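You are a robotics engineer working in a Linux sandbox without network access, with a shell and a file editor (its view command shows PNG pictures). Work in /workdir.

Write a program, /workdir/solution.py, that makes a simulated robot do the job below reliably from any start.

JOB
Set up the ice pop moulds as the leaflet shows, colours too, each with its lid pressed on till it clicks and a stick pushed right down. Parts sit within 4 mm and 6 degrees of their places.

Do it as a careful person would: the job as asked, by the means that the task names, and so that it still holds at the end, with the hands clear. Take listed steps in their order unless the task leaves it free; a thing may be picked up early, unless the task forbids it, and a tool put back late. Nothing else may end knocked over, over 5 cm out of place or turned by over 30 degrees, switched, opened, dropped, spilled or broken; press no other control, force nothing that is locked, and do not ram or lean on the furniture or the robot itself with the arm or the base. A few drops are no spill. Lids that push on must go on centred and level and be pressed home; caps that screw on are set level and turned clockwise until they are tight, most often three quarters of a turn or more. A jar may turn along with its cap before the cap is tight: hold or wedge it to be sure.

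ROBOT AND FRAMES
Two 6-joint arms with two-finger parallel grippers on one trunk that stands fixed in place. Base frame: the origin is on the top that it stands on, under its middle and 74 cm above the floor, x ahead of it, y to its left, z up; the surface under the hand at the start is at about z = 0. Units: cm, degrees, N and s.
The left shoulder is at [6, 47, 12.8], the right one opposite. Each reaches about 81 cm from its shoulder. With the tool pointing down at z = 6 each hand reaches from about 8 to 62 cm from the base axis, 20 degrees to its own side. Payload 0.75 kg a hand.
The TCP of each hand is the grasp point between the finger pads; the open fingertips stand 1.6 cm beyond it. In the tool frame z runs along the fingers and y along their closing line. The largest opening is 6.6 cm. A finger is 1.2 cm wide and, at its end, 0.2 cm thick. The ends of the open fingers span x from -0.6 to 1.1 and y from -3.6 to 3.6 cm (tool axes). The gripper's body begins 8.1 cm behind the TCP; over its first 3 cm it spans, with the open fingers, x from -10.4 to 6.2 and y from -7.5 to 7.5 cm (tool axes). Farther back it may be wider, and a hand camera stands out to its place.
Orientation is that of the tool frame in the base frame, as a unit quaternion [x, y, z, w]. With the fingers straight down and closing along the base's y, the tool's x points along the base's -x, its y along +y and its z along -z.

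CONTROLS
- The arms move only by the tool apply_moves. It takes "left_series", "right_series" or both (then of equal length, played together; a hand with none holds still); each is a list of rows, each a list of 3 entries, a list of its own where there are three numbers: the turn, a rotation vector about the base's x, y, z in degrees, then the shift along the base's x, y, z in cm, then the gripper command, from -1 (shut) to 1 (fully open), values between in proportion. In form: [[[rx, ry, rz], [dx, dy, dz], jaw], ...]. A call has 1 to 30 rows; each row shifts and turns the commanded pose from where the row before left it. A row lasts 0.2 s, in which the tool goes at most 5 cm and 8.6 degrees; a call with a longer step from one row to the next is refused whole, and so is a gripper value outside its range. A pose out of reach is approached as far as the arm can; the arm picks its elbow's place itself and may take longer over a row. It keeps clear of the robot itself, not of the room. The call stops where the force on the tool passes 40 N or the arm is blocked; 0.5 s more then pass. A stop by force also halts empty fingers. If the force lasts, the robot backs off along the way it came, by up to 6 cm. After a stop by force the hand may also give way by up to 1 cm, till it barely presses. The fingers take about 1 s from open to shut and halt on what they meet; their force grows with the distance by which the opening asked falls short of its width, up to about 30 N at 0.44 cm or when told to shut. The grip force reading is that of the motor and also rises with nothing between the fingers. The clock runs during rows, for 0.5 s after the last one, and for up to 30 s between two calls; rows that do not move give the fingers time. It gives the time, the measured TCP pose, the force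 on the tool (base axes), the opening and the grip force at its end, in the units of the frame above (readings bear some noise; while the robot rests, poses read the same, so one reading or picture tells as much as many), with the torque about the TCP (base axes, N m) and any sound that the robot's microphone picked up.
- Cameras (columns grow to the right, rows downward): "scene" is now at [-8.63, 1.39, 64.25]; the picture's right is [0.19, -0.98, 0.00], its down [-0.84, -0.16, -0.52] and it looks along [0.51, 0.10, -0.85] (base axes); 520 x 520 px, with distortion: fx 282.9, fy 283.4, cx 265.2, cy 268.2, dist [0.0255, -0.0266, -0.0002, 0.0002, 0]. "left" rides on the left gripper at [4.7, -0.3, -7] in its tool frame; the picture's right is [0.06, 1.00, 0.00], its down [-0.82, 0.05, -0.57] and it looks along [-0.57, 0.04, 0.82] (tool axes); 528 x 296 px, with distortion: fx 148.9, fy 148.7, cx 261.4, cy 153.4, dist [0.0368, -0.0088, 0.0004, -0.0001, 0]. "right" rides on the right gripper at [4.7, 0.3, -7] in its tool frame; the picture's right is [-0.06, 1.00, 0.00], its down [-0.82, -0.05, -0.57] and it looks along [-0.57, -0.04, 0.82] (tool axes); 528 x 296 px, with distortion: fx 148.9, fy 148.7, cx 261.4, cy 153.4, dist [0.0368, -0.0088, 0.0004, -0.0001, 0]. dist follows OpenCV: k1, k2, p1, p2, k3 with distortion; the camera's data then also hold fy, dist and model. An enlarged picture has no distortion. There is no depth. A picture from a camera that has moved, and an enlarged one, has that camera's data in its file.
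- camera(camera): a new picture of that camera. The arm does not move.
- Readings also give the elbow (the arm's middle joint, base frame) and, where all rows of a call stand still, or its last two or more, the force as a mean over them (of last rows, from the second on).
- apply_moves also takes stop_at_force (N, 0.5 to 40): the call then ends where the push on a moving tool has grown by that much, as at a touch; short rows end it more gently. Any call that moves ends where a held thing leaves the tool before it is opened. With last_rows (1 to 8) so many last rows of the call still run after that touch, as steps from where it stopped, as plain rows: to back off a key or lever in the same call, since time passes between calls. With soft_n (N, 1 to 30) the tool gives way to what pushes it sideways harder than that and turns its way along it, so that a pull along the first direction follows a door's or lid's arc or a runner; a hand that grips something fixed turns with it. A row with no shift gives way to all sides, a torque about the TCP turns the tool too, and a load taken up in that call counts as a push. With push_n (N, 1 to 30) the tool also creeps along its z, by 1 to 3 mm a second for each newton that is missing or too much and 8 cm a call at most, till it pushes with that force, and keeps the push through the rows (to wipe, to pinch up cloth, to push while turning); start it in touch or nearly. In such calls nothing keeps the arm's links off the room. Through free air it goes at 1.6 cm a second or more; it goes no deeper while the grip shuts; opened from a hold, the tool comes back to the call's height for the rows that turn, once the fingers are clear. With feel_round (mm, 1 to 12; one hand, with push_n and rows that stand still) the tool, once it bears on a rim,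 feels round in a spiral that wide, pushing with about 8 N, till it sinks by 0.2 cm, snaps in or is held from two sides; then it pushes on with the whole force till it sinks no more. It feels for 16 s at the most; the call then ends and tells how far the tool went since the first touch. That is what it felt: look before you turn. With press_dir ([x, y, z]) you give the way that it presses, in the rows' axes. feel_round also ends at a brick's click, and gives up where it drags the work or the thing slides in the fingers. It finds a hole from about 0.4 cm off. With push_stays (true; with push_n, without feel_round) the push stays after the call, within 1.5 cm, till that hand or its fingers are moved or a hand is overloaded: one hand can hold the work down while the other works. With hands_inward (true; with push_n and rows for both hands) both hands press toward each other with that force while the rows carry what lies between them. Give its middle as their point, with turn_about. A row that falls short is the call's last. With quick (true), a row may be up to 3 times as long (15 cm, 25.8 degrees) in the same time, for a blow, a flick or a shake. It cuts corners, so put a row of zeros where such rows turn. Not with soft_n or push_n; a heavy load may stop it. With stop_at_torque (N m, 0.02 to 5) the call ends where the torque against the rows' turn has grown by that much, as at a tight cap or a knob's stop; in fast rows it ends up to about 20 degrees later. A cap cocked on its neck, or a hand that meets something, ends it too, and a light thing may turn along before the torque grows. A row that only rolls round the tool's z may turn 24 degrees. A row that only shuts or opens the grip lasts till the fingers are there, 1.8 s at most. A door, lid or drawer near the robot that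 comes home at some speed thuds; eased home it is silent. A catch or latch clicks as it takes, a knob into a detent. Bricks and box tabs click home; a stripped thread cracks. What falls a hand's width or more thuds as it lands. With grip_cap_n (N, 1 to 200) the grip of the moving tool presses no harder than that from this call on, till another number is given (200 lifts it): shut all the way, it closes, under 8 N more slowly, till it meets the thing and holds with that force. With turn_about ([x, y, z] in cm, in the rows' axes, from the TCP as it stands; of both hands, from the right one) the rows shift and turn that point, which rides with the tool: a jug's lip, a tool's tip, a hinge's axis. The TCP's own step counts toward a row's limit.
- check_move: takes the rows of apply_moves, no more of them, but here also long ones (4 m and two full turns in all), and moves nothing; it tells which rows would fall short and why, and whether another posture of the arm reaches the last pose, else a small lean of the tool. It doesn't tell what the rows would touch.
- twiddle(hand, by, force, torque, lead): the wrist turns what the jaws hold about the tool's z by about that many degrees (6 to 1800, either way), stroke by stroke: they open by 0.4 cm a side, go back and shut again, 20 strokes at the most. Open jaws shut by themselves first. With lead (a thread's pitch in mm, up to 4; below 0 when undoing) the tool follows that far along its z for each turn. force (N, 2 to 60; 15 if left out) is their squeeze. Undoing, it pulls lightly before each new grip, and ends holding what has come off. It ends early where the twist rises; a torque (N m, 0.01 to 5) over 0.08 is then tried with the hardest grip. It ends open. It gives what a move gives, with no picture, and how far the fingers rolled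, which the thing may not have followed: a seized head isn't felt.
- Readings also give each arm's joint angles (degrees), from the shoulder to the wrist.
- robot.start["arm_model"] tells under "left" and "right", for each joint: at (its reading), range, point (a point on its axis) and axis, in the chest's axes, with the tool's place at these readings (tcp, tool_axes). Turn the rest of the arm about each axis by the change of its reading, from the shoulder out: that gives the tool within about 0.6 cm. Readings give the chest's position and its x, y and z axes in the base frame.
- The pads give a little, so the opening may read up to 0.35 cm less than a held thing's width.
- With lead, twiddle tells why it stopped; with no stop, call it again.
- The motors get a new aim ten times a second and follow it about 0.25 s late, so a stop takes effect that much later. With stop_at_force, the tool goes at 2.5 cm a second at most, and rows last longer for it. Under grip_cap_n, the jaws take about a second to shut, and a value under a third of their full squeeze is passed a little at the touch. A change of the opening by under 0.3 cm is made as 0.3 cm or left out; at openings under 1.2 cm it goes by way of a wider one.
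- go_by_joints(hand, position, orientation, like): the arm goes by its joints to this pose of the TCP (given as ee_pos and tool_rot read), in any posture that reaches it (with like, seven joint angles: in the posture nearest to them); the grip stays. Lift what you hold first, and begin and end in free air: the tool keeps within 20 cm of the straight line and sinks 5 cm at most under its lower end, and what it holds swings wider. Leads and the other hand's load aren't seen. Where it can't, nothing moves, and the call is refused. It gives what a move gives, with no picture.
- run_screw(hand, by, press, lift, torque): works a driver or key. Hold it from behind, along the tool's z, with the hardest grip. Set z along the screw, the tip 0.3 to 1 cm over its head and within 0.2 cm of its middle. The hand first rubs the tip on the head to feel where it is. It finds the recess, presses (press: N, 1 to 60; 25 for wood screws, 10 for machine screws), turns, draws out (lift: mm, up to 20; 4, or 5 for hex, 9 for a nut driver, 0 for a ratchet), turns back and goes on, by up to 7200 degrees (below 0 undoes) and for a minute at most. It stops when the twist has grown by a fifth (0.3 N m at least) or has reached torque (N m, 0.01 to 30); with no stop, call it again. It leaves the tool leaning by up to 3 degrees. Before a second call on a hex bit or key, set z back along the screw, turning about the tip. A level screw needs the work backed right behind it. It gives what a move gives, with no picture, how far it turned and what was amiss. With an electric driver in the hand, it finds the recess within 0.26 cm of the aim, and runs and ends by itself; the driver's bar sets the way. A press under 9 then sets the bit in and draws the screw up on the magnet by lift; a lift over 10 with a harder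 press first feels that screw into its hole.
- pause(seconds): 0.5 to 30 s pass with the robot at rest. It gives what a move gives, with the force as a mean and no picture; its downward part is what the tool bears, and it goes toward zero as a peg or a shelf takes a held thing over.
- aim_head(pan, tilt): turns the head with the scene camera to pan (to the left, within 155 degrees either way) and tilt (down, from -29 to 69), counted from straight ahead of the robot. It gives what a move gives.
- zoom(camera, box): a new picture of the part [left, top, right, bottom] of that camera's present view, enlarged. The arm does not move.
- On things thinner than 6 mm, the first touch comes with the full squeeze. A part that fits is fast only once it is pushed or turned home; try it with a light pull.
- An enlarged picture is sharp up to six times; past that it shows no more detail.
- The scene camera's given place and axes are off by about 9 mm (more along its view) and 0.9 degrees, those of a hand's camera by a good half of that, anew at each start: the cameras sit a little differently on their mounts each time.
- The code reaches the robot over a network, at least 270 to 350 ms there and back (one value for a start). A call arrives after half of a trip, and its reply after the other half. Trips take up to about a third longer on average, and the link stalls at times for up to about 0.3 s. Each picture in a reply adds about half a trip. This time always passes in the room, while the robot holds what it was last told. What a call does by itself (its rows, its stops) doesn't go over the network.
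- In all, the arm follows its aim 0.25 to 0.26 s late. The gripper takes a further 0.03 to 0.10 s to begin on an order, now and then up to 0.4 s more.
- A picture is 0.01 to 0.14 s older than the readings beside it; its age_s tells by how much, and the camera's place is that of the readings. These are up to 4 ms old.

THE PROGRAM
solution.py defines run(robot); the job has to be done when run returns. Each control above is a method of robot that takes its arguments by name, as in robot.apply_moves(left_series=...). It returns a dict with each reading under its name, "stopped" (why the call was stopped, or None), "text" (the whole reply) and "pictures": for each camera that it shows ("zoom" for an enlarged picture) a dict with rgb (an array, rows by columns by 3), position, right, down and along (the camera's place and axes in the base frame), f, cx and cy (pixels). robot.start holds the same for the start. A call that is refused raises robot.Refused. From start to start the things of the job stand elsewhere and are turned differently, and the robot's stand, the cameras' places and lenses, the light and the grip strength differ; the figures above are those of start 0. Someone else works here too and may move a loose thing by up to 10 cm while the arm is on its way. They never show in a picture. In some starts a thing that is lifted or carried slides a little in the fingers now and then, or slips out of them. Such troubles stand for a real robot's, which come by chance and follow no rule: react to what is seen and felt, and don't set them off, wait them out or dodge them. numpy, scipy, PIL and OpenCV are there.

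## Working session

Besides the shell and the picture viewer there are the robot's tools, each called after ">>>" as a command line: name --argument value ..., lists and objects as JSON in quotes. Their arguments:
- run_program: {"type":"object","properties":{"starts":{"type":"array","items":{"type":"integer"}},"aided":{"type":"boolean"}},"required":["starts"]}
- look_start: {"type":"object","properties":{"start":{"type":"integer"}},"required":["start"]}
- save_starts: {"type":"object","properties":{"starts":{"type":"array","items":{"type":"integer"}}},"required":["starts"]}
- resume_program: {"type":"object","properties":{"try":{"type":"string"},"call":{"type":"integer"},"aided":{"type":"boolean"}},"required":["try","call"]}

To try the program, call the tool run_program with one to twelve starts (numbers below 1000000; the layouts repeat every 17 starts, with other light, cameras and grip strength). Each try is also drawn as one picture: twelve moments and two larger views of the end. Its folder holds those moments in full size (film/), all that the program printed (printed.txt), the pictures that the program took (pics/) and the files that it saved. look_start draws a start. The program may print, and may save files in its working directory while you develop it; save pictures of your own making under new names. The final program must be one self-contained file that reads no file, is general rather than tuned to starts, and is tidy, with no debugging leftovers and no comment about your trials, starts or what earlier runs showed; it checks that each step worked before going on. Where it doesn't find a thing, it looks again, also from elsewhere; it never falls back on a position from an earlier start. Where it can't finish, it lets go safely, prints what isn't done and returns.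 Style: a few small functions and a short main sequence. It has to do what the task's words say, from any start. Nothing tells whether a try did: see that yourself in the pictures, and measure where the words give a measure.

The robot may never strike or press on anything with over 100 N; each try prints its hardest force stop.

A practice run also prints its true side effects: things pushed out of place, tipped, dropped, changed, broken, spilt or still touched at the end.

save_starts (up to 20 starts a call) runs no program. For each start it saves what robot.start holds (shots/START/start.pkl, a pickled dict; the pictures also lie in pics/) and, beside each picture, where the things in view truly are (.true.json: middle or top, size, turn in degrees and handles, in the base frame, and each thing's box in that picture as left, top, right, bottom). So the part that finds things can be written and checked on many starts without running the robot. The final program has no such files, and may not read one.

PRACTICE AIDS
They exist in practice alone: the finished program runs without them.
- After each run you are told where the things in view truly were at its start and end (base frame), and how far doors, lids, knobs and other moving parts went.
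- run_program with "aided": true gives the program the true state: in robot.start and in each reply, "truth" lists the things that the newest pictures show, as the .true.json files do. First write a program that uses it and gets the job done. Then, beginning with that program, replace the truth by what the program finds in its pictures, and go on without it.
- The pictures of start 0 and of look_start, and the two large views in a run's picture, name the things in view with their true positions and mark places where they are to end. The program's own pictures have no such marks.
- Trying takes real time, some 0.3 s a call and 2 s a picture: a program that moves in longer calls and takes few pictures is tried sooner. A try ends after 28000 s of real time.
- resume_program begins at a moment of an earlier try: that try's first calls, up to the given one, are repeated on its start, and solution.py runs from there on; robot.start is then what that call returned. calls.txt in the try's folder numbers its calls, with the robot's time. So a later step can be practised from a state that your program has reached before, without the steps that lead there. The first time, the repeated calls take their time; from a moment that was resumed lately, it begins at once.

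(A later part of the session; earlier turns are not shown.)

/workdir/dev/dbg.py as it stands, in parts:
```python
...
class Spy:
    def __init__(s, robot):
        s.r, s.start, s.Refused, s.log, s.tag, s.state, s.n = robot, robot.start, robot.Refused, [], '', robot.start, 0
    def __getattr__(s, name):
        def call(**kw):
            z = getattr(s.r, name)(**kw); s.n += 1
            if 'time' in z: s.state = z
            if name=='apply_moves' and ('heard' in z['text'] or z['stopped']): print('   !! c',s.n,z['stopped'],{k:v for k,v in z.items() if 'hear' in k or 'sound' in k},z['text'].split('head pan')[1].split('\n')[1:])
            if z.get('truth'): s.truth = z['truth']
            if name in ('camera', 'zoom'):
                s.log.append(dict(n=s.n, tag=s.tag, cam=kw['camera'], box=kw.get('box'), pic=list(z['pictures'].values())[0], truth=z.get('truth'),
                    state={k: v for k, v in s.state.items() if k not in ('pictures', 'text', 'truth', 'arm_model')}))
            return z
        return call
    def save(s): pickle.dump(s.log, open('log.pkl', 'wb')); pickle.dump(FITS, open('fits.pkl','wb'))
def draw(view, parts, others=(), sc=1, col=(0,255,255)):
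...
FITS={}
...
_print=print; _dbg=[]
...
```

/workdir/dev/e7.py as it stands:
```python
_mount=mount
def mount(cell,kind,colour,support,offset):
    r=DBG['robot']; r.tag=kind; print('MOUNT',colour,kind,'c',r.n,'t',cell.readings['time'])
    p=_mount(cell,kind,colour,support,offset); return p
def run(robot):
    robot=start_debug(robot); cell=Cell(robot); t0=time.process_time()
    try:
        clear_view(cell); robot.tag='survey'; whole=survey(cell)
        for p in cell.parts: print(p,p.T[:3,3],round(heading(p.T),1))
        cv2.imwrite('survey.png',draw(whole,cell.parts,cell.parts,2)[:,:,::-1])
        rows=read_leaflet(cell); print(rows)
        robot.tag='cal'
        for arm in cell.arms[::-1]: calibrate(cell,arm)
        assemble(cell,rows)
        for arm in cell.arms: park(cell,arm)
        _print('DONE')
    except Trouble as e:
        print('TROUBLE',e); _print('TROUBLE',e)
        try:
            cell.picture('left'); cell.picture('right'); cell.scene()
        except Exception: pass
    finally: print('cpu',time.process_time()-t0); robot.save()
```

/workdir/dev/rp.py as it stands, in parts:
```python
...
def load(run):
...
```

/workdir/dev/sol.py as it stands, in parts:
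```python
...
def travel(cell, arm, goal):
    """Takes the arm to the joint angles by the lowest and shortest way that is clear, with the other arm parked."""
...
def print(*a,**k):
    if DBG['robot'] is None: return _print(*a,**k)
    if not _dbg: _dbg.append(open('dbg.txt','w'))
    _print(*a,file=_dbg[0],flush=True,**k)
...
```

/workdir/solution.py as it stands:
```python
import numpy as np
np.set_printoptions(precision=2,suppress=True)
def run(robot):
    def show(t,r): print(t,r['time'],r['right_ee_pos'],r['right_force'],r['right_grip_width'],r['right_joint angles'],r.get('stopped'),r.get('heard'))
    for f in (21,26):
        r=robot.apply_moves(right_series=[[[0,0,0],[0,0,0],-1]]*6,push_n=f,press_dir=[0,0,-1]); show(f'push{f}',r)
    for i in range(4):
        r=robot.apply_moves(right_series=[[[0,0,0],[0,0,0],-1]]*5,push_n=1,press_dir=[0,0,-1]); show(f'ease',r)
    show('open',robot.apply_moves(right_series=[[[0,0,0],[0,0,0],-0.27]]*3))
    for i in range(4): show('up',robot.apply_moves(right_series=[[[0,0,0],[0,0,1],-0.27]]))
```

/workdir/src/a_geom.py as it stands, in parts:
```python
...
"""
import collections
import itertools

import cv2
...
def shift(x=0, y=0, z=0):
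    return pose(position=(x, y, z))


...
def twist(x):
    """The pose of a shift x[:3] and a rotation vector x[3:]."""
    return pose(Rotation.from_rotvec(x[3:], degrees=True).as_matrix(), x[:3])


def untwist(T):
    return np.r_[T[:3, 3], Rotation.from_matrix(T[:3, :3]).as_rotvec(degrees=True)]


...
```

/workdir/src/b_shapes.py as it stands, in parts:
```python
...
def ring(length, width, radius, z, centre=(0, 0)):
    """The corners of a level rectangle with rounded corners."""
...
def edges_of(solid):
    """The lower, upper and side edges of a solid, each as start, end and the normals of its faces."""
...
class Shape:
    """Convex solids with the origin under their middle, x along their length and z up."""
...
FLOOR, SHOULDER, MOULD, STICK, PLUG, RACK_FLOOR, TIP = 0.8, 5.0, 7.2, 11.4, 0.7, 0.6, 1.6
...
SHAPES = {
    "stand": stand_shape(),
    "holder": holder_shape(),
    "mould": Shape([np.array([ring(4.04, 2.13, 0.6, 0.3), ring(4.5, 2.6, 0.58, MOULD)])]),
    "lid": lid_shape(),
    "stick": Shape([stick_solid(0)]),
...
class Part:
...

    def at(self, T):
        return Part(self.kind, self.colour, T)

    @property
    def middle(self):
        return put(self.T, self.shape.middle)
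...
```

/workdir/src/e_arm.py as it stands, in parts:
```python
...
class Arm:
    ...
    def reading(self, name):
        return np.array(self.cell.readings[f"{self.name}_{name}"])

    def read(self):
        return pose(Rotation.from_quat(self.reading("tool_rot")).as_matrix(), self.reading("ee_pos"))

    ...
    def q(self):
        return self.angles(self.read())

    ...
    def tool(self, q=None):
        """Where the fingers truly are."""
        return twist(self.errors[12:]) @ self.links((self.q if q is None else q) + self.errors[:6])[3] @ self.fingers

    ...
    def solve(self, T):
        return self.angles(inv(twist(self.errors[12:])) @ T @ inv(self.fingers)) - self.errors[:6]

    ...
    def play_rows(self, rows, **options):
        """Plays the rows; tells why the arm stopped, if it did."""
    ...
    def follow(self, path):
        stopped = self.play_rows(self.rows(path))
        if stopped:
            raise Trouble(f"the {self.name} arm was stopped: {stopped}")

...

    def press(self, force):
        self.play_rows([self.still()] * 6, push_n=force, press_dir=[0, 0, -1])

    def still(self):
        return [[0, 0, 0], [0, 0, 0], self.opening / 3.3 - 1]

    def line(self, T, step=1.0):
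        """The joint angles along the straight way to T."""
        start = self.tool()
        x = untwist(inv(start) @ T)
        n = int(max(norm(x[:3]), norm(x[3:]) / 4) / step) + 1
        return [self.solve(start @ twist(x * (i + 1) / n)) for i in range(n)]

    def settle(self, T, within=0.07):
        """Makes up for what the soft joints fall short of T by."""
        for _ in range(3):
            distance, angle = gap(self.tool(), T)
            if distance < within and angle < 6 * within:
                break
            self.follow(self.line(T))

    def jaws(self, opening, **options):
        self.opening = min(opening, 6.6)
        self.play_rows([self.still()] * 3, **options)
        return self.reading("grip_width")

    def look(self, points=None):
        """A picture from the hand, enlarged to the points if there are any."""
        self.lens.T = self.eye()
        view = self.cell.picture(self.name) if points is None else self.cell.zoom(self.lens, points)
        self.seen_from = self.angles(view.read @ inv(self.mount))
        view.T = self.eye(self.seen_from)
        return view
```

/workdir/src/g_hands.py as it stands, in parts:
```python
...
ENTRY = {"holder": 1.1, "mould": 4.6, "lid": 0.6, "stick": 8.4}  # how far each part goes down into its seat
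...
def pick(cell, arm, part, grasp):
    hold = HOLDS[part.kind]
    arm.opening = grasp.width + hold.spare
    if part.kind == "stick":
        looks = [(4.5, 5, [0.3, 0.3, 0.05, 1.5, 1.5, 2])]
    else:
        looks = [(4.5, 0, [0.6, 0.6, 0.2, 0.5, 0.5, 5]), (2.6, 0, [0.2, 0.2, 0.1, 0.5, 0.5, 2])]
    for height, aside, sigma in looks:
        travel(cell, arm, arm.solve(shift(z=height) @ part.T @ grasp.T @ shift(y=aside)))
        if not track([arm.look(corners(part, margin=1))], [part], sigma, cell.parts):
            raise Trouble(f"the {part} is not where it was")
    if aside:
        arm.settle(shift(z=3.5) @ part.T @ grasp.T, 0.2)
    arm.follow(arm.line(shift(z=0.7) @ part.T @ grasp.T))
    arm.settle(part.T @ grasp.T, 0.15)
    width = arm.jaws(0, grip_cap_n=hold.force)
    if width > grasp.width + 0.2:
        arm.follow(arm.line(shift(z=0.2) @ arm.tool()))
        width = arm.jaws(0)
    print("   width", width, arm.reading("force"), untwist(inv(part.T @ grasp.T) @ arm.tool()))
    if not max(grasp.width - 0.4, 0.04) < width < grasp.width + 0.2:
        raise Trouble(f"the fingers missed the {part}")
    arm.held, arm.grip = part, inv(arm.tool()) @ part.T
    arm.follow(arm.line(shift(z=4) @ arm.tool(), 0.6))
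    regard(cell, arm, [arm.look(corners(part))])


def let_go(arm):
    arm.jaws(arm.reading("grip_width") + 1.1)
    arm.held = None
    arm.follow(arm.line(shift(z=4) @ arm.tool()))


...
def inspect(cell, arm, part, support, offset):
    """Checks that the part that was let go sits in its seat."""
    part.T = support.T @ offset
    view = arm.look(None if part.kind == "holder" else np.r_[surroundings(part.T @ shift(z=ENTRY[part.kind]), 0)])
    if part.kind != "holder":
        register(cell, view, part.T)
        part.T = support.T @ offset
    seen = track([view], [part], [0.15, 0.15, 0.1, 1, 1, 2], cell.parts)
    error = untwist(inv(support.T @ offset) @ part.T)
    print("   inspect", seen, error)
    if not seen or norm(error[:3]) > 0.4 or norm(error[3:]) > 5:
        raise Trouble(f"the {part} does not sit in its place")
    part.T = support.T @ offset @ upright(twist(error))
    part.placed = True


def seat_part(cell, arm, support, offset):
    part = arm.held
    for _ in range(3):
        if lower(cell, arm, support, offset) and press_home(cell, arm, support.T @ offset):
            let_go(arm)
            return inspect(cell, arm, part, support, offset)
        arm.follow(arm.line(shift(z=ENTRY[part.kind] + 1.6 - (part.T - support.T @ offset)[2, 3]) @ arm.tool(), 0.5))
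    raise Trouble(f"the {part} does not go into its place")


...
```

```bash
cd /workdir; ls -l --time-style=full-iso runs/014_start*/film.png runs/014_start*/solution.py runs/016*/film.png | cut -c25-; cat dev/s11.py; python3 - <<'E'
import pickle
L=pickle.load(open('/workdir/runs/014_start7/log.pkl','rb'))
print(len(L), L[-1]['truth'][:3])
E
du -sh runs; df -h /workdir | tail -1
```

```text
 1072221 1970-01-01 00:00:00.000000000 +0000 runs/014_start12/film.png
   57455 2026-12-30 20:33:54.578212153 +0000 runs/014_start12/solution.py
 1137460 1970-01-01 00:00:00.000000000 +0000 runs/014_start13/film.png
   57455 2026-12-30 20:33:56.540494746 +0000 runs/014_start13/solution.py
 1143067 1970-01-01 00:00:00.000000000 +0000 runs/014_start3/film.png
   57455 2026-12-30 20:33:56.538159245 +0000 runs/014_start3/solution.py
 1150443 1970-01-01 00:00:00.000000000 +0000 runs/014_start7/film.png
   57455 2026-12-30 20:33:55.842313717 +0000 runs/014_start7/solution.py
  755384 1970-01-01 00:00:00.000000000 +0000 runs/016_start3/film.png
from dimfit import *
class R: pass
for s in range(17):
    r=R(); r.start=pickle.load(open(f'/workdir/shots/{s}/start.pkl','rb')); cell=Cell(r); tr=truth(s)
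    st=[t for t in tr if 'stand' in t['name']]; ho=[t for t in tr if 'holder' in t['name']]
    if not st: print(s,'no stand'); continue
    S=shift(*st[0]['centre'][:2])@turn('z',st[0]['yaw'])
    def need(arm,T,z,yaws=(0,180)):
        for lean in range(0,91,10):
            for yaw in yaws:
                if arm.reaches(T@pointing((0,0,z),yaw,lean)): return lean
        return 99
    L,Rr=cell.arms; H=shift(*ho[0]['centre'][:2])@turn('z',ho[0]['yaw'])
    print(s,st[0]['centre'][:2],st[0]['yaw'],'holder',[need(a,H,5) for a in cell.arms],'Lm',max(need(L,S@shift(*c),14) for c in SLOTS),'Rlid',sorted(need(Rr,S@shift(*c),11,(0,90,180,270)) for c in SLOTS),'Rst',sorted(need(Rr,S@shift(*c),20.5) for c in SLOTS),sorted(need(Rr,S@shift(*c),20.5,(90,270)) for c in SLOTS))
164 [{'name': 'ice pop mould stand', 'centre': [22.9, -4.8, 3.1], 'size': [24.0, 13.0, 6.1], 'yaw': -62.0, 'tilt': 0, 'foot_top_z': [0.0, 6.1]}, {'name': 'mould holder', 'centre': [22.9, -4.7, 6.2], 'size': [24.0, 13.0, 2.4], 'yaw': 118.0, 'tilt': 0, 'foot_top_z': [5.0, 7.4]}, {'name': 'pink ice pop mould', 'centre': [20.0, -6.2, 4.4], 'size': [4.5, 2.6, 7.2], 'yaw': 118.0, 'tilt': 0, 'foot_top_z': [0.8, 8.0]}]
1.4G	runs
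/dev/vda        252G  2.8G   79G   4% /
```

```bash
cd /workdir; python3 - <<'E'
import re
def sub(p,a,b):
    s=open(p).read(); assert a in s,(p,a); open(p,'w').write(s.replace(a,b))
sub('src/e_arm.py','''    def press(self, force):
        self.play_rows([self.still()] * 6, push_n=force, press_dir=[0, 0, -1])
''','''    def press(self, force, rows=6):
        self.play_rows([self.still()] * rows, push_n=force, press_dir=[0, 0, -1])

    def ease(self):
        """Takes back a push."""
        self.press(1, 9)

    def rise(self, height):
        goal = shift(z=height) @ self.tool()
        self.follow(self.line(goal, 0.7))
        self.settle(goal, 0.7)
''')
sub('src/g_hands.py','''    arm.held, arm.grip = part, inv(arm.tool()) @ part.T
    arm.follow(arm.line(shift(z=4) @ arm.tool(), 0.6))
''','''    off = untwist(inv(arm.tool()) @ part.T @ grasp.T) * [1, 0, 1, 0, 1, 0]
    arm.held, arm.grip = part, twist(off) @ inv(grasp.T)
    arm.rise(4)
''')
sub('src/g_hands.py','''    arm.jaws(arm.reading("grip_width") + 1.1)
    arm.held = None
    arm.follow(arm.line(shift(z=4) @ arm.tool()))
''','''    arm.ease()
    arm.jaws(arm.reading("grip_width") + 1.4)
    arm.held = None
    arm.rise(4)
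''')
sub('src/g_hands.py','''        arm.follow(arm.line(shift(z=ENTRY[part.kind] + 1.6 - (part.T - support.T @ offset)[2, 3]) @ arm.tool(), 0.5))
''','''        arm.ease()
        arm.rise(ENTRY[part.kind] + 1.6 - (part.T - support.T @ offset)[2, 3])
''')
sub('src/g_hands.py','''    part.T = support.T @ offset
    view = arm.look(None''','''    part.T = support.T @ offset
    if part.kind == "stick":
        aside = max((arm.solve(arm.tool() @ shift(y=y)) for y in (-4, 4)), key=lambda q: q[2])
        travel(cell, arm, aside)
    view = arm.look(None''')
sub('src/g_hands.py','''    part.placed = True


def seat''','''    part.placed = True
    if part.kind == "lid":
        support.shape = SHAPES["covered"]


def seat''')
sub('src/b_shapes.py','''    def at(self, T):
        return Part(self.kind, self.colour, T)
''','''    def at(self, T):
        moved = copy.copy(self)
        moved.T = T
        return moved
''')
sub('src/a_geom.py','import collections\n','import collections\nimport copy\n')
sub('src/b_shapes.py','''    "mould": Shape([np.array([ring(4.04, 2.13, 0.6, 0.3), ring(4.5, 2.6, 0.58, MOULD)])]),
''','''    "mould": Shape([CUP]),
    "covered": Shape([CUP], edges_of(CUP)[:1]),
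''')
sub('src/b_shapes.py','''SHEET =''','''CUP = np.array([ring(4.04, 2.13, 0.6, 0.3), ring(4.5, 2.6, 0.58, MOULD)])
SHEET =''')
sub('dev/dbg.py','''            if z.get('truth')''','''            if name=='apply_moves':
                a='left' if 'left_series' in kw else 'right'; s.moves.append(dict(n=s.n,arm=a,opt={k:v for k,v in kw.items() if 'series' not in k},rows=len(kw[a+'_series']),sum=np.sum([r[1] for r in kw[a+'_series']],0),stopped=z['stopped'],heard=z.get('heard'),truth=z.get('truth'),**{k:z[a+'_'+k] for k in ('ee_pos','force','grip_width','joint angles')}))
            if z.get('truth')''')
sub('dev/dbg.py',"robot.start, 0\n","robot.start, 0; s.moves=[]\n")
sub('dev/dbg.py',"pickle.dump(FITS,","pickle.dump(s.moves,open('moves.pkl','wb')); pickle.dump(FITS,")
sub('dev/dbg.py',"print('   !! c',s.n,z['stopped'],{k:v for k,v in z.items() if 'hear' in k or 'sound' in k},z['text'].split('head pan')[1].split('\\n')[1:])","print('   !! c',s.n,(z['stopped'] or '')[:110],z.get('heard'))")
sub('dev/dbg.py',"    p=_mount(cell,kind,colour,support,offset); return p","""    try: return _mount(cell,kind,colour,support,offset)
    except Trouble as e:
        if 'no hand' not in str(e): raise
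        print('SKIP',e); _print('SKIP',e)""")
E
dev/build.sh dbg.py e7.py
```

```text
1220 solution.py
Traceback (most recent call last):
  File "<stdin>", line 71, in <module>
  File "<stdin>", line 3, in sub
AssertionError: ('dev/dbg.py', '    p=_mount(cell,kind,colour,support,offset); return p')
```

>>> run_program --starts '[102,103,104,105,106,107,108,110,111,112,116,117]' --aided true

```text
start 102: the program ran to its end; ended at 501 s after 284 calls; force stops 0; side effects: pm lid3 is still touched; picture: runs/017_start102/film.png
truly, at the start (base frame, cm): ice pop mould stand middle [25.3, 9.3, 3.1], turned -88.0 degrees; mould holder middle [44.2, 13.5, 1.2], turned -98.0 degrees; pink ice pop mould middle [26.5, 52.2, 3.6], turned -77.0 degrees; yellow ice pop mould middle [10.5, 16.1, 3.6], turned 154.0 degrees; green ice pop mould middle [13.6, 24.5, 3.6], turned 94.0 degrees; green ice pop mould middle [20.3, 39.3, 3.6], turned -44.0 degrees; pink ice pop mould middle [46.8, 34.3, 3.6], turned 71.0 degrees; yellow ice pop mould middle [24.6, 26.2, 3.6], turned 37.0 degrees; ice pop stick middle [39.1, -15.6, 6.3], turned -67.0 degrees; ice pop stick middle [40.7, -18.6, 6.3], turned -67.0 degrees; ice pop stick middle [42.0, -21.7, 6.3], turned -67.0 degrees; ice pop stick middle [43.1, -25.0, 6.3], turned -67.0 degrees; ice pop stick middle [44.7, -28.0, 6.3], turned -67.0 degrees; ice pop stick middle [46.0, -31.1, 6.3], turned -67.0 degrees; mould lid middle [17.6, -9.1, 1.1], turned 109.0 degrees; mould lid middle [12.7, -17.8, 1.1], turned -112.0 degrees
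truly, at the end (base frame, cm): ice pop mould stand middle [25.3, 9.3, 3.1], turned -88.0 degrees; mould holder middle [25.2, 9.3, 6.2], turned 93.0 degrees; pink ice pop mould middle [28.2, 16.4, 4.4], turned 93.0 degrees; yellow ice pop mould middle [22.1, 2.4, 4.4], turned -87.0 degrees; green ice pop mould middle [21.4, 15.8, 4.4], turned 93.0 degrees; green ice pop mould middle [28.8, 2.7, 4.4], turned 93.0 degrees; pink ice pop mould middle [21.7, 9.1, 4.4], turned -88.0 degrees; yellow ice pop mould middle [28.5, 9.4, 4.4], turned -88.0 degrees; ice pop stick middle [39.1, -15.6, 6.3], turned -67.0 degrees; ice pop stick middle [40.7, -18.6, 6.3], turned -67.0 degrees; ice pop stick middle [42.0, -21.7, 6.3], turned -67.0 degrees; ice pop stick middle [43.1, -25.0, 6.3], turned -67.0 degrees; ice pop stick middle [44.7, -28.0, 6.3], turned -67.0 degrees; ice pop stick middle [46.0, -31.1, 6.3], turned -67.0 degrees; mould lid middle [28.2, 16.4, 8.5], turned -87.0 degrees; mould lid middle [12.7, -17.8, 1.1], turned -112.0 degrees
TROUBLE the fingers missed the white lid

start 103: the program ran to its end; ended at 537 s after 308 calls; force stops 0; side effects: none; picture: runs/017_start103/film.png
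truly, at the start (base frame, cm): ice pop mould stand middle [28.8, 9.2, 3.1], turned 78.0 degrees; mould holder middle [49.9, 0.1, 1.2], turned -89.0 degrees; pink ice pop mould middle [23.1, 36.5, 3.6], turned -106.0 degrees; yellow ice pop mould middle [22.6, 26.2, 3.6], turned -103.0 degrees; green ice pop mould middle [30.2, 36.5, 3.6], turned 157.0 degrees; green ice pop mould middle [43.3, 40.7, 3.6], turned -17.0 degrees; pink ice pop mould middle [22.2, 50.0, 3.6], turned 172.0 degrees; yellow ice pop mould middle [40.6, 30.0, 3.6], turned -1.0 degrees; ice pop stick middle [49.6, -17.5, 6.3], turned -84.0 degrees; ice pop stick middle [50.2, -20.9, 6.3], turned -84.0 degrees; ice pop stick middle [50.6, -24.3, 6.3], turned -84.0 degrees; ice pop stick middle [50.7, -27.7, 6.3], turned -84.0 degrees; ice pop stick middle [51.3, -31.0, 6.3], turned -84.0 degrees; ice pop stick middle [51.6, -34.4, 6.3], turned -84.0 degrees; mould lid middle [26.4, -9.2, 1.1], turned -85.0 degrees; mould lid middle [18.0, -18.4, 1.1], turned -118.0 degrees
truly, at the end (base frame, cm): ice pop mould stand middle [28.8, 9.2, 3.1], turned 78.0 degrees; mould holder middle [28.8, 9.2, 6.2], turned -102.0 degrees; pink ice pop mould middle [33.5, 15.3, 4.4], turned 78.0 degrees; yellow ice pop mould middle [32.1, 8.4, 4.4], turned -102.0 degrees; green ice pop mould middle [30.8, 1.8, 4.4], turned -102.0 degrees; green ice pop mould middle [26.9, 16.7, 4.4], turned 78.0 degrees; pink ice pop mould middle [25.4, 10.0, 4.4], turned 78.0 degrees; yellow ice pop mould middle [24.0, 3.4, 4.4], turned -102.0 degrees; ice pop stick middle [49.6, -17.5, 6.3], turned -84.0 degrees; ice pop stick middle [50.2, -20.9, 6.3], turned -84.0 degrees; ice pop stick middle [50.6, -24.3, 6.3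], turned -84.0 degrees; ice pop stick middle [50.7, -27.7, 6.3], turned -84.0 degrees; ice pop stick middle [51.3, -31.0, 6.3], turned -84.0 degrees; ice pop stick middle [51.6, -34.4, 6.3], turned -84.0 degrees; mould lid middle [33.5, 15.3, 8.5], turned 78.0 degrees; mould lid middle [26.9, 16.7, 8.5], turned 78.0 degrees
TROUBLE the white lid is not where it was

start 104: the program ran to its end; ended at 186 s after 103 calls; force stops 0; side effects: pm holder is still touched; picture: runs/017_start104/film.png
truly, at the start (base frame, cm): ice pop mould stand middle [16.1, 11.8, 3.1], turned 89.0 degrees; mould holder middle [53.9, -2.5, 1.2], turned -180.0 degrees; pink ice pop mould middle [23.9, 29.4, 3.6], turned 79.0 degrees; yellow ice pop mould middle [28.2, 15.8, 3.6], turned -91.0 degrees; green ice pop mould middle [42.9, 28.0, 3.6], turned 32.0 degrees; green ice pop mould middle [29.8, 33.1, 3.6], turned -20.0 degrees; pink ice pop mould middle [31.2, 43.4, 3.6], turned -57.0 degrees; yellow ice pop mould middle [39.3, 11.9, 3.6], turned -115.0 degrees; ice pop stick middle [45.3, -18.1, 6.3], turned -59.0 degrees; ice pop stick middle [47.2, -20.9, 6.3], turned -59.0 degrees; ice pop stick middle [48.9, -23.9, 6.3], turned -59.0 degrees; ice pop stick middle [50.5, -26.9, 6.3], turned -59.0 degrees; ice pop stick middle [52.4, -29.7, 6.3], turned -59.0 degrees; ice pop stick middle [54.1, -32.7, 6.3], turned -59.0 degrees; mould lid middle [21.5, -6.3, 1.1], turned 115.0 degrees; mould lid middle [26.4, -22.8, 1.1], turned 70.0 degrees
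truly, at the end (base frame, cm): ice pop mould stand middle [16.1, 11.8, 3.1], turned 89.0 degrees; mould holder middle [16.1, 12.3, 8.9], turned -92.0 degrees; pink ice pop mould middle [23.9, 29.4, 3.6], turned 79.0 degrees; yellow ice pop mould middle [28.2, 15.8, 3.6], turned -91.0 degrees; green ice pop mould middle [42.9, 28.0, 3.6], turned 32.0 degrees; green ice pop mould middle [29.8, 33.1, 3.6], turned -20.0 degrees; pink ice pop mould middle [31.2, 43.4, 3.6], turned -57.0 degrees; yellow ice pop mould middle [39.3, 11.9, 3.6], turned -115.0 degrees; ice pop stick middle [45.3, -18.1, 6.3], turned -59.0 degrees; ice pop stick middle [47.2, -20.9, 6.3], turned -59.0 degrees; ice pop stick middle [48.9, -23.9, 6.3], turned -59.0 degrees; ice pop stick middle [50.5, -26.9, 6.3], turned -59.0 degrees; ice pop stick middle [52.4, -29.7, 6.3], turned -59.0 degrees; ice pop stick middle [54.1, -32.7, 6.3], turned -59.0 degrees; mould lid middle [21.5, -6.3, 1.1], turned 115.0 degrees; mould lid middle [26.4, -22.8, 1.1], turned 70.0 degrees
TROUBLE the blue holder does not go into its place

start 105: the program ran to its end; ended at 172 s after 104 calls; force stops 0; side effects: pm holder is still touched; picture: runs/017_start105/film.png
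truly, at the start (base frame, cm): ice pop mould stand middle [21.3, 5.0, 3.1], turned -90.0 degrees; mould holder middle [40.7, 3.8, 1.2], turned -104.0 degrees; pink ice pop mould middle [19.5, 37.7, 3.6], turned -80.0 degrees; yellow ice pop mould middle [6.3, 23.2, 3.6], turned 95.0 degrees; green ice pop mould middle [22.4, 28.9, 3.6], turned -99.0 degrees; green ice pop mould middle [27.7, 35.9, 3.6], turned 55.0 degrees; pink ice pop mould middle [29.5, 47.0, 3.6], turned -9.0 degrees; yellow ice pop mould middle [32.4, 22.7, 3.6], turned 117.0 degrees; ice pop stick middle [37.3, -16.5, 6.3], turned -100.0 degrees; ice pop stick middle [36.9, -19.9, 6.3], turned -100.0 degrees; ice pop stick middle [36.3, -23.2, 6.3], turned -100.0 degrees; ice pop stick middle [35.4, -26.5, 6.3], turned -100.0 degrees; ice pop stick middle [35.1, -29.9, 6.3], turned -100.0 degrees; ice pop stick middle [34.5, -33.3, 6.3], turned -100.0 degrees; mould lid middle [9.3, -10.7, 1.1], turned -121.0 degrees; mould lid middle [10.9, -21.1, 1.1], turned -100.0 degrees
truly, at the end (base frame, cm): ice pop mould stand middle [21.3, 5.0, 3.1], turned -90.0 degrees; mould holder middle [21.4, 5.2, 9.2], turned -90.0 degrees; pink ice pop mould middle [19.5, 37.7, 3.6], turned -80.0 degrees; yellow ice pop mould middle [6.3, 23.2, 3.6], turned 95.0 degrees; green ice pop mould middle [22.4, 28.9, 3.6], turned -99.0 degrees; green ice pop mould middle [27.7, 35.9, 3.6], turned 55.0 degrees; pink ice pop mould middle [29.5, 47.0, 3.6], turned -9.0 degrees; yellow ice pop mould middle [32.4, 22.7, 3.6], turned 117.0 degrees; mould lid middle [9.3, -10.7, 1.1], turned -121.0 degrees; mould lid middle [10.9, -21.1, 1.1], turned -100.0 degrees; mould lid middle [17.5, -28.2, 1.1], turned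 -155.0 degrees; mould lid middle [19.2, -15.1, 1.1], turned 147.0 degrees; mould lid middle [26.3, -20.0, 1.1], turned -106.0 degrees; mould lid middle [21.9, -35.6, 1.1], turned 66.0 degrees; stick block middle [35.9, -24.9, 1.7], turned -100.0 degrees
TROUBLE the blue holder does not go into its place

start 106: the program ran to its end; ended at 166 s after 109 calls; force stops 0; side effects: pm holder is still touched; picture: runs/017_start106/film.png
truly, at the start (base frame, cm): ice pop mould stand middle [22.7, 5.3, 3.1], turned 174.0 degrees; mould holder middle [50.1, 6.3, 1.2], turned 63.0 degrees; pink ice pop mould middle [20.6, 47.5, 3.6], turned 133.0 degrees; yellow ice pop mould middle [24.0, 17.9, 3.6], turned 26.0 degrees; green ice pop mould middle [13.0, 25.9, 3.6], turned 128.0 degrees; green ice pop mould middle [27.7, 40.6, 3.6], turned 77.0 degrees; pink ice pop mould middle [27.1, 49.8, 3.6], turned -178.0 degrees; yellow ice pop mould middle [37.4, 26.6, 3.6], turned 53.0 degrees; ice pop stick middle [52.3, -18.3, 6.3], turned -103.0 degrees; ice pop stick middle [51.8, -21.6, 6.3], turned -103.0 degrees; ice pop stick middle [51.1, -25.0, 6.3], turned -103.0 degrees; ice pop stick middle [50.1, -28.2, 6.3], turned -103.0 degrees; ice pop stick middle [49.6, -31.6, 6.3], turned -103.0 degrees; ice pop stick middle [48.9, -34.9, 6.3], turned -103.0 degrees; mould lid middle [17.9, -13.8, 1.1], turned -35.0 degrees; mould lid middle [21.2, -24.2, 1.1], turned -87.0 degrees
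truly, at the end (base frame, cm): ice pop mould stand middle [22.7, 5.3, 3.1], turned 174.0 degrees; mould holder middle [22.8, 5.4, 8.2], turned 174.0 degrees; pink ice pop mould middle [20.6, 47.5, 3.6], turned 133.0 degrees; yellow ice pop mould middle [24.0, 17.9, 3.6], turned 26.0 degrees; green ice pop mould middle [13.0, 25.9, 3.6], turned 128.0 degrees; pink ice pop mould middle [27.1, 49.8, 3.6], turned -178.0 degrees; yellow ice pop mould middle [37.4, 26.6, 3.6], turned 53.0 degrees; ice pop stick middle [52.3, -18.3, 6.3], turned -103.0 degrees; ice pop stick middle [51.8, -21.6, 6.3], turned -103.0 degrees; ice pop stick middle [51.1, -25.0, 6.3], turned -103.0 degrees; ice pop stick middle [50.1, -28.2, 6.3], turned -103.0 degrees; ice pop stick middle [49.6, -31.6, 6.3], turned -103.0 degrees; ice pop stick middle [48.9, -34.9, 6.3], turned -103.0 degrees; mould lid middle [17.9, -13.8, 1.1], turned -35.0 degrees; mould lid middle [21.2, -24.2, 1.1], turned -87.0 degrees; mould lid middle [27.7, -21.3, 1.1], turned -77.0 degrees
TROUBLE the blue holder does not go into its place

start 107: the program ran to its end; ended at 249 s after 149 calls; force stops 0; side effects: pm mould1 is still touched; picture: runs/017_start107/film.png
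truly, at the start (base frame, cm): ice pop mould stand middle [31.2, 5.9, 3.1], turned -91.0 degrees; mould holder middle [46.9, 4.1, 1.2], turned -92.0 degrees; pink ice pop mould middle [9.1, 32.6, 3.6], turned 139.0 degrees; yellow ice pop mould middle [16.2, 18.8, 3.6], turned 17.0 degrees; green ice pop mould middle [30.2, 29.4, 3.6], turned -87.0 degrees; green ice pop mould middle [44.8, 35.9, 3.6], turned -83.0 degrees; pink ice pop mould middle [43.1, 48.0, 3.6], turned -98.0 degrees; yellow ice pop mould middle [39.0, 26.1, 3.6], turned 50.0 degrees; ice pop stick middle [40.3, -23.0, 6.3], turned -83.0 degrees; ice pop stick middle [41.0, -26.3, 6.3], turned -83.0 degrees; ice pop stick middle [41.4, -29.7, 6.3], turned -83.0 degrees; ice pop stick middle [41.6, -33.1, 6.3], turned -83.0 degrees; ice pop stick middle [42.2, -36.5, 6.3], turned -83.0 degrees; ice pop stick middle [42.6, -39.8, 6.3], turned -83.0 degrees; mould lid middle [12.7, -1.6, 1.1], turned 71.0 degrees; mould lid middle [17.3, -22.2, 1.1], turned -111.0 degrees
truly, at the end (base frame, cm): ice pop mould stand middle [31.2, 5.9, 3.1], turned -91.0 degrees; mould holder middle [31.3, 5.9, 6.2], turned -90.0 degrees; pink ice pop mould middle [9.1, 32.6, 3.6], turned 139.0 degrees; yellow ice pop mould middle [34.8, 5.9, 11.2], turned -90.0 degrees; green ice pop mould middle [34.6, -0.8, 4.4], turned 90.0 degrees; green ice pop mould middle [44.8, 35.9, 3.6], turned -83.0 degrees; pink ice pop mould middle [43.1, 48.0, 3.6], turned -98.0 degrees; yellow ice pop mould middle [39.0, 26.1, 3.6], turned 50.0 degrees; ice pop stick middle [40.3, -23.0, 6.3], turned -83.0 degrees; ice pop stick middle [41.0, -26.3, 6.3], turned -83.0 degrees; ice pop stick middle [41.4, -29.7, 6.3], turned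 -83.0 degrees; ice pop stick middle [41.6, -33.1, 6.3], turned -83.0 degrees; ice pop stick middle [42.2, -36.5, 6.3], turned -83.0 degrees; ice pop stick middle [42.6, -39.8, 6.3], turned -83.0 degrees; mould lid middle [12.7, -1.6, 1.1], turned 71.0 degrees; mould lid middle [17.3, -22.2, 1.1], turned -111.0 degrees
TROUBLE the yellow mould does not go into its place

start 108: the program ran to its end; ended at 337 s after 177 calls; force stops 0; side effects: pm mould1 is still touched; picture: runs/017_start108/film.png
truly, at the start (base frame, cm): ice pop mould stand middle [29.9, 18.8, 3.1], turned -131.0 degrees; mould holder middle [57.4, 9.2, 1.2], turned -10.0 degrees; pink ice pop mould middle [18.1, 65.8, 3.6], turned 25.0 degrees; yellow ice pop mould middle [23.8, 42.0, 3.6], turned 97.0 degrees; green ice pop mould middle [30.6, 43.8, 3.6], turned 126.0 degrees; green ice pop mould middle [37.7, 44.3, 3.6], turned -162.0 degrees; pink ice pop mould middle [31.9, 50.4, 3.6], turned -83.0 degrees; yellow ice pop mould middle [39.6, 37.6, 3.6], turned -10.0 degrees; ice pop stick middle [51.8, -4.5, 6.3], turned -96.0 degrees; ice pop stick middle [51.7, -7.9, 6.3], turned -96.0 degrees; ice pop stick middle [51.3, -11.2, 6.3], turned -96.0 degrees; ice pop stick middle [50.7, -14.6, 6.3], turned -96.0 degrees; ice pop stick middle [50.6, -18.0, 6.3], turned -96.0 degrees; ice pop stick middle [50.2, -21.4, 6.3], turned -96.0 degrees; mould lid middle [14.7, -5.5, 1.1], turned -108.0 degrees; mould lid middle [20.8, -9.5, 1.1], turned -116.0 degrees
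truly, at the end (base frame, cm): ice pop mould stand middle [29.9, 18.8, 3.1], turned -131.0 degrees; mould holder middle [30.0, 18.8, 6.2], turned -131.0 degrees; pink ice pop mould middle [18.1, 65.8, 3.6], turned 25.0 degrees; yellow ice pop mould middle [23.3, 16.0, 10.9], turned -130.0 degrees; green ice pop mould middle [28.2, 11.5, 4.4], turned -131.0 degrees; green ice pop mould middle [37.7, 44.3, 3.6], turned -162.0 degrees; pink ice pop mould middle [37.1, 21.7, 4.4], turned 49.0 degrees; yellow ice pop mould middle [32.6, 16.7, 4.4], turned -131.0 degrees; ice pop stick middle [51.8, -4.5, 6.3], turned -96.0 degrees; ice pop stick middle [51.7, -7.9, 6.3], turned -96.0 degrees; ice pop stick middle [51.3, -11.2, 6.3], turned -96.0 degrees; ice pop stick middle [50.7, -14.6, 6.3], turned -96.0 degrees; ice pop stick middle [50.6, -18.0, 6.3], turned -96.0 degrees; ice pop stick middle [50.2, -21.4, 6.3], turned -96.0 degrees; mould lid middle [14.7, -5.5, 1.1], turned -108.0 degrees; mould lid middle [20.8, -9.5, 1.1], turned -116.0 degrees
TROUBLE the yellow mould is not in the fingers as it was

start 110: the program ran to its end; ended at 348 s after 202 calls; force stops 0; side effects: pm mould5 is still touched; picture: runs/017_start110/film.png
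truly, at the start (base frame, cm): ice pop mould stand middle [19.9, 4.3, 3.1], turned -127.0 degrees; mould holder middle [48.0, 7.8, 1.2], turned -109.0 degrees; pink ice pop mould middle [10.7, 32.0, 3.6], turned -63.0 degrees; yellow ice pop mould middle [18.4, 25.4, 3.6], turned 7.0 degrees; green ice pop mould middle [26.7, 27.1, 3.6], turned -10.0 degrees; green ice pop mould middle [27.9, 40.5, 3.6], turned -143.0 degrees; pink ice pop mould middle [21.8, 46.2, 3.6], turned 100.0 degrees; yellow ice pop mould middle [49.5, 26.6, 3.6], turned -109.0 degrees; ice pop stick middle [50.5, -11.9, 6.3], turned -71.0 degrees; ice pop stick middle [51.8, -15.1, 6.3], turned -71.0 degrees; ice pop stick middle [52.9, -18.3, 6.3], turned -71.0 degrees; ice pop stick middle [53.8, -21.6, 6.3], turned -71.0 degrees; ice pop stick middle [55.1, -24.7, 6.3], turned -71.0 degrees; ice pop stick middle [56.2, -27.9, 6.3], turned -71.0 degrees; mould lid middle [29.5, -18.5, 1.1], turned -91.0 degrees; mould lid middle [20.3, -26.5, 1.1], turned -111.0 degrees
truly, at the end (base frame, cm): ice pop mould stand middle [19.9, 4.3, 3.1], turned -127.0 degrees; mould holder middle [19.9, 4.4, 6.2], turned -127.0 degrees; pink ice pop mould middle [10.7, 32.0, 3.6], turned -63.0 degrees; yellow ice pop mould middle [22.5, 2.4, 4.4], turned 53.0 degrees; green ice pop mould middle [18.3, -3.1, 4.4], turned 53.0 degrees; pink ice pop mould middle [26.6, 7.8, 4.4], turned -127.0 degrees; yellow ice pop mould middle [13.6, 1.6, 11.4], turned 56.0 degrees; ice pop stick middle [50.5, -11.9, 6.3], turned -71.0 degrees; ice pop stick middle [51.8, -15.1, 6.3], turned -71.0 degrees; ice pop stick middle [52.9, -18.3, 6.3], turned -71.0 degrees; ice pop stick middle [53.8, -21.6, 6.3],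 turned -71.0 degrees; ice pop stick middle [55.1, -24.7, 6.3], turned -71.0 degrees; ice pop stick middle [56.2, -27.9, 6.3], turned -71.0 degrees; mould lid middle [29.5, -18.5, 1.1], turned -91.0 degrees; mould lid middle [20.3, -26.5, 1.1], turned -111.0 degrees; mould lid middle [22.7, -34.8, 1.1], turned 47.0 degrees
TROUBLE the yellow mould is not in the fingers as it was

start 111: the program ran to its end; ended at 340 s after 181 calls; force stops 0; side effects: pm mould1 is still touched; picture: runs/017_start111/film.png
truly, at the start (base frame, cm): ice pop mould stand middle [22.7, 9.8, 3.1], turned -151.0 degrees; mould holder middle [56.9, 9.4, 1.2], turned -19.0 degrees; pink ice pop mould middle [26.1, 60.4, 3.6], turned 91.0 degrees; yellow ice pop mould middle [15.4, 27.8, 3.6], turned -100.0 degrees; green ice pop mould middle [23.7, 31.0, 3.6], turned -74.0 degrees; green ice pop mould middle [34.9, 28.0, 3.6], turned 129.0 degrees; pink ice pop mould middle [27.0, 42.7, 3.6], turned -62.0 degrees; yellow ice pop mould middle [42.9, 36.4, 3.6], turned -78.0 degrees; ice pop stick middle [55.4, -5.9, 6.3], turned -82.0 degrees; ice pop stick middle [56.1, -9.2, 6.3], turned -82.0 degrees; ice pop stick middle [56.6, -12.6, 6.3], turned -82.0 degrees; ice pop stick middle [56.9, -16.0, 6.3], turned -82.0 degrees; ice pop stick middle [57.6, -19.3, 6.3], turned -82.0 degrees; ice pop stick middle [58.1, -22.7, 6.3], turned -82.0 degrees; mould lid middle [14.2, -8.7, 1.1], turned -72.0 degrees; mould lid middle [28.9, -20.9, 1.1], turned -103.0 degrees
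truly, at the end (base frame, cm): ice pop mould stand middle [22.7, 9.8, 3.1], turned -151.0 degrees; mould holder middle [22.8, 9.8, 6.2], turned -151.0 degrees; pink ice pop mould middle [30.5, 10.2, 4.4], turned -151.0 degrees; yellow ice pop mould middle [15.4, 9.4, 10.2], turned 30.0 degrees; green ice pop mould middle [18.6, 3.5, 4.4], turned 29.0 degrees; pink ice pop mould middle [27.0, 42.7, 3.6], turned -62.0 degrees; yellow ice pop mould middle [24.4, 6.9, 4.4], turned -151.0 degrees; ice pop stick middle [55.4, -5.9, 6.3], turned -82.0 degrees; ice pop stick middle [56.1, -9.2, 6.3], turned -82.0 degrees; ice pop stick middle [56.6, -12.6, 6.3], turned -82.0 degrees; ice pop stick middle [56.9, -16.0, 6.3], turned -82.0 degrees; ice pop stick middle [57.6, -19.3, 6.3], turned -82.0 degrees; ice pop stick middle [58.1, -22.7, 6.3], turned -82.0 degrees; mould lid middle [14.2, -8.7, 1.1], turned -72.0 degrees; mould lid middle [28.9, -20.9, 1.1], turned -103.0 degrees; mould lid middle [11.8, -24.2, 1.1], turned -178.0 degrees
TROUBLE the yellow mould is not in the fingers as it was

start 112: the program ran to its end; ended at 309 s after 169 calls; force stops 0; side effects: pm mould5 is still touched; picture: runs/017_start112/film.png
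truly, at the start (base frame, cm): ice pop mould stand middle [20.7, 7.2, 3.1], turned 45.0 degrees; mould holder middle [48.8, 10.0, 1.2], turned -90.0 degrees; pink ice pop mould middle [27.5, 44.7, 3.6], turned -105.0 degrees; yellow ice pop mould middle [25.6, 25.6, 3.6], turned -88.0 degrees; green ice pop mould middle [19.7, 38.3, 3.6], turned -70.0 degrees; green ice pop mould middle [30.6, 36.5, 3.6], turned 2.0 degrees; pink ice pop mould middle [41.2, 49.7, 3.6], turned -64.0 degrees; yellow ice pop mould middle [33.0, 26.1, 3.6], turned -173.0 degrees; ice pop stick middle [42.2, -7.6, 6.3], turned -56.0 degrees; ice pop stick middle [44.2, -10.3, 6.3], turned -56.0 degrees; ice pop stick middle [46.1, -13.1, 6.3], turned -56.0 degrees; ice pop stick middle [47.8, -16.1, 6.3], turned -56.0 degrees; ice pop stick middle [49.9, -18.8, 6.3], turned -56.0 degrees; ice pop stick middle [51.8, -21.6, 6.3], turned -56.0 degrees; mould lid middle [19.3, -12.5, 1.1], turned -122.0 degrees; mould lid middle [27.3, -24.3, 1.1], turned -82.0 degrees
truly, at the end (base frame, cm): ice pop mould stand middle [20.7, 7.2, 3.1], turned 45.0 degrees; mould holder middle [20.7, 7.3, 6.2], turned -135.0 degrees; pink ice pop mould middle [27.8, 9.7, 4.4], turned 45.0 degrees; yellow ice pop mould middle [23.1, 5.0, 4.4], turned -135.0 degrees; green ice pop mould middle [19.7, 38.3, 3.6], turned -70.0 degrees; green ice pop mould middle [18.2, 0.2, 4.4], turned -136.0 degrees; pink ice pop mould middle [41.2, 49.7, 3.6], turned -64.0 degrees; yellow ice pop mould middle [13.5, 5.0, 11.7], turned 44.0 degrees; ice pop stick middle [42.2, -7.6, 6.3], turned -56.0 degrees; ice pop stick middle [44.2, -10.3, 6.3], turned -56.0 degrees; ice pop stick middle [46.1, -13.1, 6.3],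 turned -56.0 degrees; ice pop stick middle [47.8, -16.1, 6.3], turned -56.0 degrees; ice pop stick middle [49.9, -18.8, 6.3], turned -56.0 degrees; ice pop stick middle [51.8, -21.6, 6.3], turned -56.0 degrees; mould lid middle [19.3, -12.5, 1.1], turned -122.0 degrees; mould lid middle [27.3, -24.3, 1.1], turned -82.0 degrees
TROUBLE the yellow mould is not in the fingers as it was

start 116: the program ran to its end; ended at 178 s after 104 calls; force stops 0; side effects: pm holder is still touched; picture: runs/017_start116/film.png
truly, at the start (base frame, cm): ice pop mould stand middle [25.6, 2.5, 3.1], turned -52.0 degrees; mould holder middle [55.5, -1.3, 1.2], turned 10.0 degrees; pink ice pop mould middle [21.4, 35.0, 3.6], turned 107.0 degrees; yellow ice pop mould middle [25.6, 24.3, 3.6], turned -50.0 degrees; green ice pop mould middle [27.8, 32.5, 3.6], turned -96.0 degrees; green ice pop mould middle [41.6, 36.3, 3.6], turned -88.0 degrees; pink ice pop mould middle [36.5, 46.5, 3.6], turned -136.0 degrees; yellow ice pop mould middle [31.7, 22.7, 3.6], turned -92.0 degrees; ice pop stick middle [47.8, -18.4, 6.3], turned -108.0 degrees; ice pop stick middle [47.0, -21.7, 6.3], turned -108.0 degrees; ice pop stick middle [46.0, -25.0, 6.3], turned -108.0 degrees; ice pop stick middle [44.7, -28.2, 6.3], turned -108.0 degrees; ice pop stick middle [43.9, -31.5, 6.3], turned -108.0 degrees; ice pop stick middle [42.9, -34.7, 6.3], turned -108.0 degrees; mould lid middle [28.0, -17.6, 1.1], turned 102.0 degrees; mould lid middle [21.7, -27.0, 1.1], turned -55.0 degrees
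truly, at the end (base frame, cm): ice pop mould stand middle [25.6, 2.5, 3.1], turned -52.0 degrees; mould holder middle [25.4, 2.6, 9.3], turned 128.0 degrees; pink ice pop mould middle [21.4, 35.0, 3.6], turned 107.0 degrees; yellow ice pop mould middle [25.6, 24.3, 3.6], turned -50.0 degrees; green ice pop mould middle [27.8, 32.5, 3.6], turned -96.0 degrees; green ice pop mould middle [41.6, 36.3, 3.6], turned -88.0 degrees; pink ice pop mould middle [36.5, 46.5, 3.6], turned -136.0 degrees; yellow ice pop mould middle [31.7, 22.7, 3.6], turned -92.0 degrees; ice pop stick middle [47.8, -18.4, 6.3], turned -108.0 degrees; ice pop stick middle [47.0, -21.7, 6.3], turned -108.0 degrees; ice pop stick middle [46.0, -25.0, 6.3], turned -108.0 degrees; ice pop stick middle [44.7, -28.2, 6.3], turned -108.0 degrees; ice pop stick middle [43.9, -31.5, 6.3], turned -108.0 degrees; ice pop stick middle [42.9, -34.7, 6.3], turned -108.0 degrees; mould lid middle [28.0, -17.6, 1.1], turned 102.0 degrees; mould lid middle [21.7, -27.0, 1.1], turned -55.0 degrees
TROUBLE the blue holder does not go into its place

start 117: the program ran to its end; ended at 161 s after 99 calls; force stops 0; side effects: pm holder is still touched; picture: runs/017_start117/film.png
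truly, at the start (base frame, cm): ice pop mould stand middle [23.0, 13.3, 3.1], turned -174.0 degrees; mould holder middle [48.5, 13.3, 1.2], turned -85.0 degrees; pink ice pop mould middle [23.3, 50.1, 3.6], turned -123.0 degrees; yellow ice pop mould middle [23.5, 27.8, 3.6], turned -62.0 degrees; green ice pop mould middle [24.2, 35.2, 3.6], turned 73.0 degrees; green ice pop mould middle [37.5, 41.0, 3.6], turned -24.0 degrees; pink ice pop mould middle [29.1, 53.5, 3.6], turned -82.0 degrees; yellow ice pop mould middle [39.7, 31.3, 3.6], turned 84.0 degrees; ice pop stick middle [46.8, -4.0, 6.3], turned -86.0 degrees; ice pop stick middle [47.3, -7.4, 6.3], turned -86.0 degrees; ice pop stick middle [47.5, -10.8, 6.3], turned -86.0 degrees; ice pop stick middle [47.5, -14.2, 6.3], turned -86.0 degrees; ice pop stick middle [47.9, -17.6, 6.3], turned -86.0 degrees; ice pop stick middle [48.2, -21.0, 6.3], turned -86.0 degrees; mould lid middle [24.1, -3.5, 1.1], turned 167.0 degrees; mould lid middle [39.9, -18.6, 1.1], turned -75.0 degrees
truly, at the end (base frame, cm): ice pop mould stand middle [23.0, 13.3, 3.1], turned -174.0 degrees; mould holder middle [22.4, 13.5, 8.8], turned -175.0 degrees; pink ice pop mould middle [23.3, 50.1, 3.6], turned -123.0 degrees; yellow ice pop mould middle [23.5, 27.8, 3.6], turned -62.0 degrees; green ice pop mould middle [24.2, 35.2, 3.6], turned 73.0 degrees; green ice pop mould middle [37.5, 41.0, 3.6], turned -24.0 degrees; pink ice pop mould middle [29.1, 53.5, 3.6], turned -82.0 degrees; yellow ice pop mould middle [39.7, 31.3, 3.6], turned 84.0 degrees; ice pop stick middle [46.8, -4.0, 6.3], turned -86.0 degrees; ice pop stick middle [47.3, -7.4, 6.3], turned -86.0 degrees; ice pop stick middle [47.5, -10.8, 6.3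], turned -86.0 degrees; ice pop stick middle [47.5, -14.2, 6.3], turned -86.0 degrees; ice pop stick middle [47.9, -17.6, 6.3], turned -86.0 degrees; ice pop stick middle [48.2, -21.0, 6.3], turned -86.0 degrees; mould lid middle [24.1, -3.5, 1.1], turned 167.0 degrees; mould lid middle [39.9, -18.6, 1.1], turned -75.0 degrees
TROUBLE the blue holder does not go into its place
```

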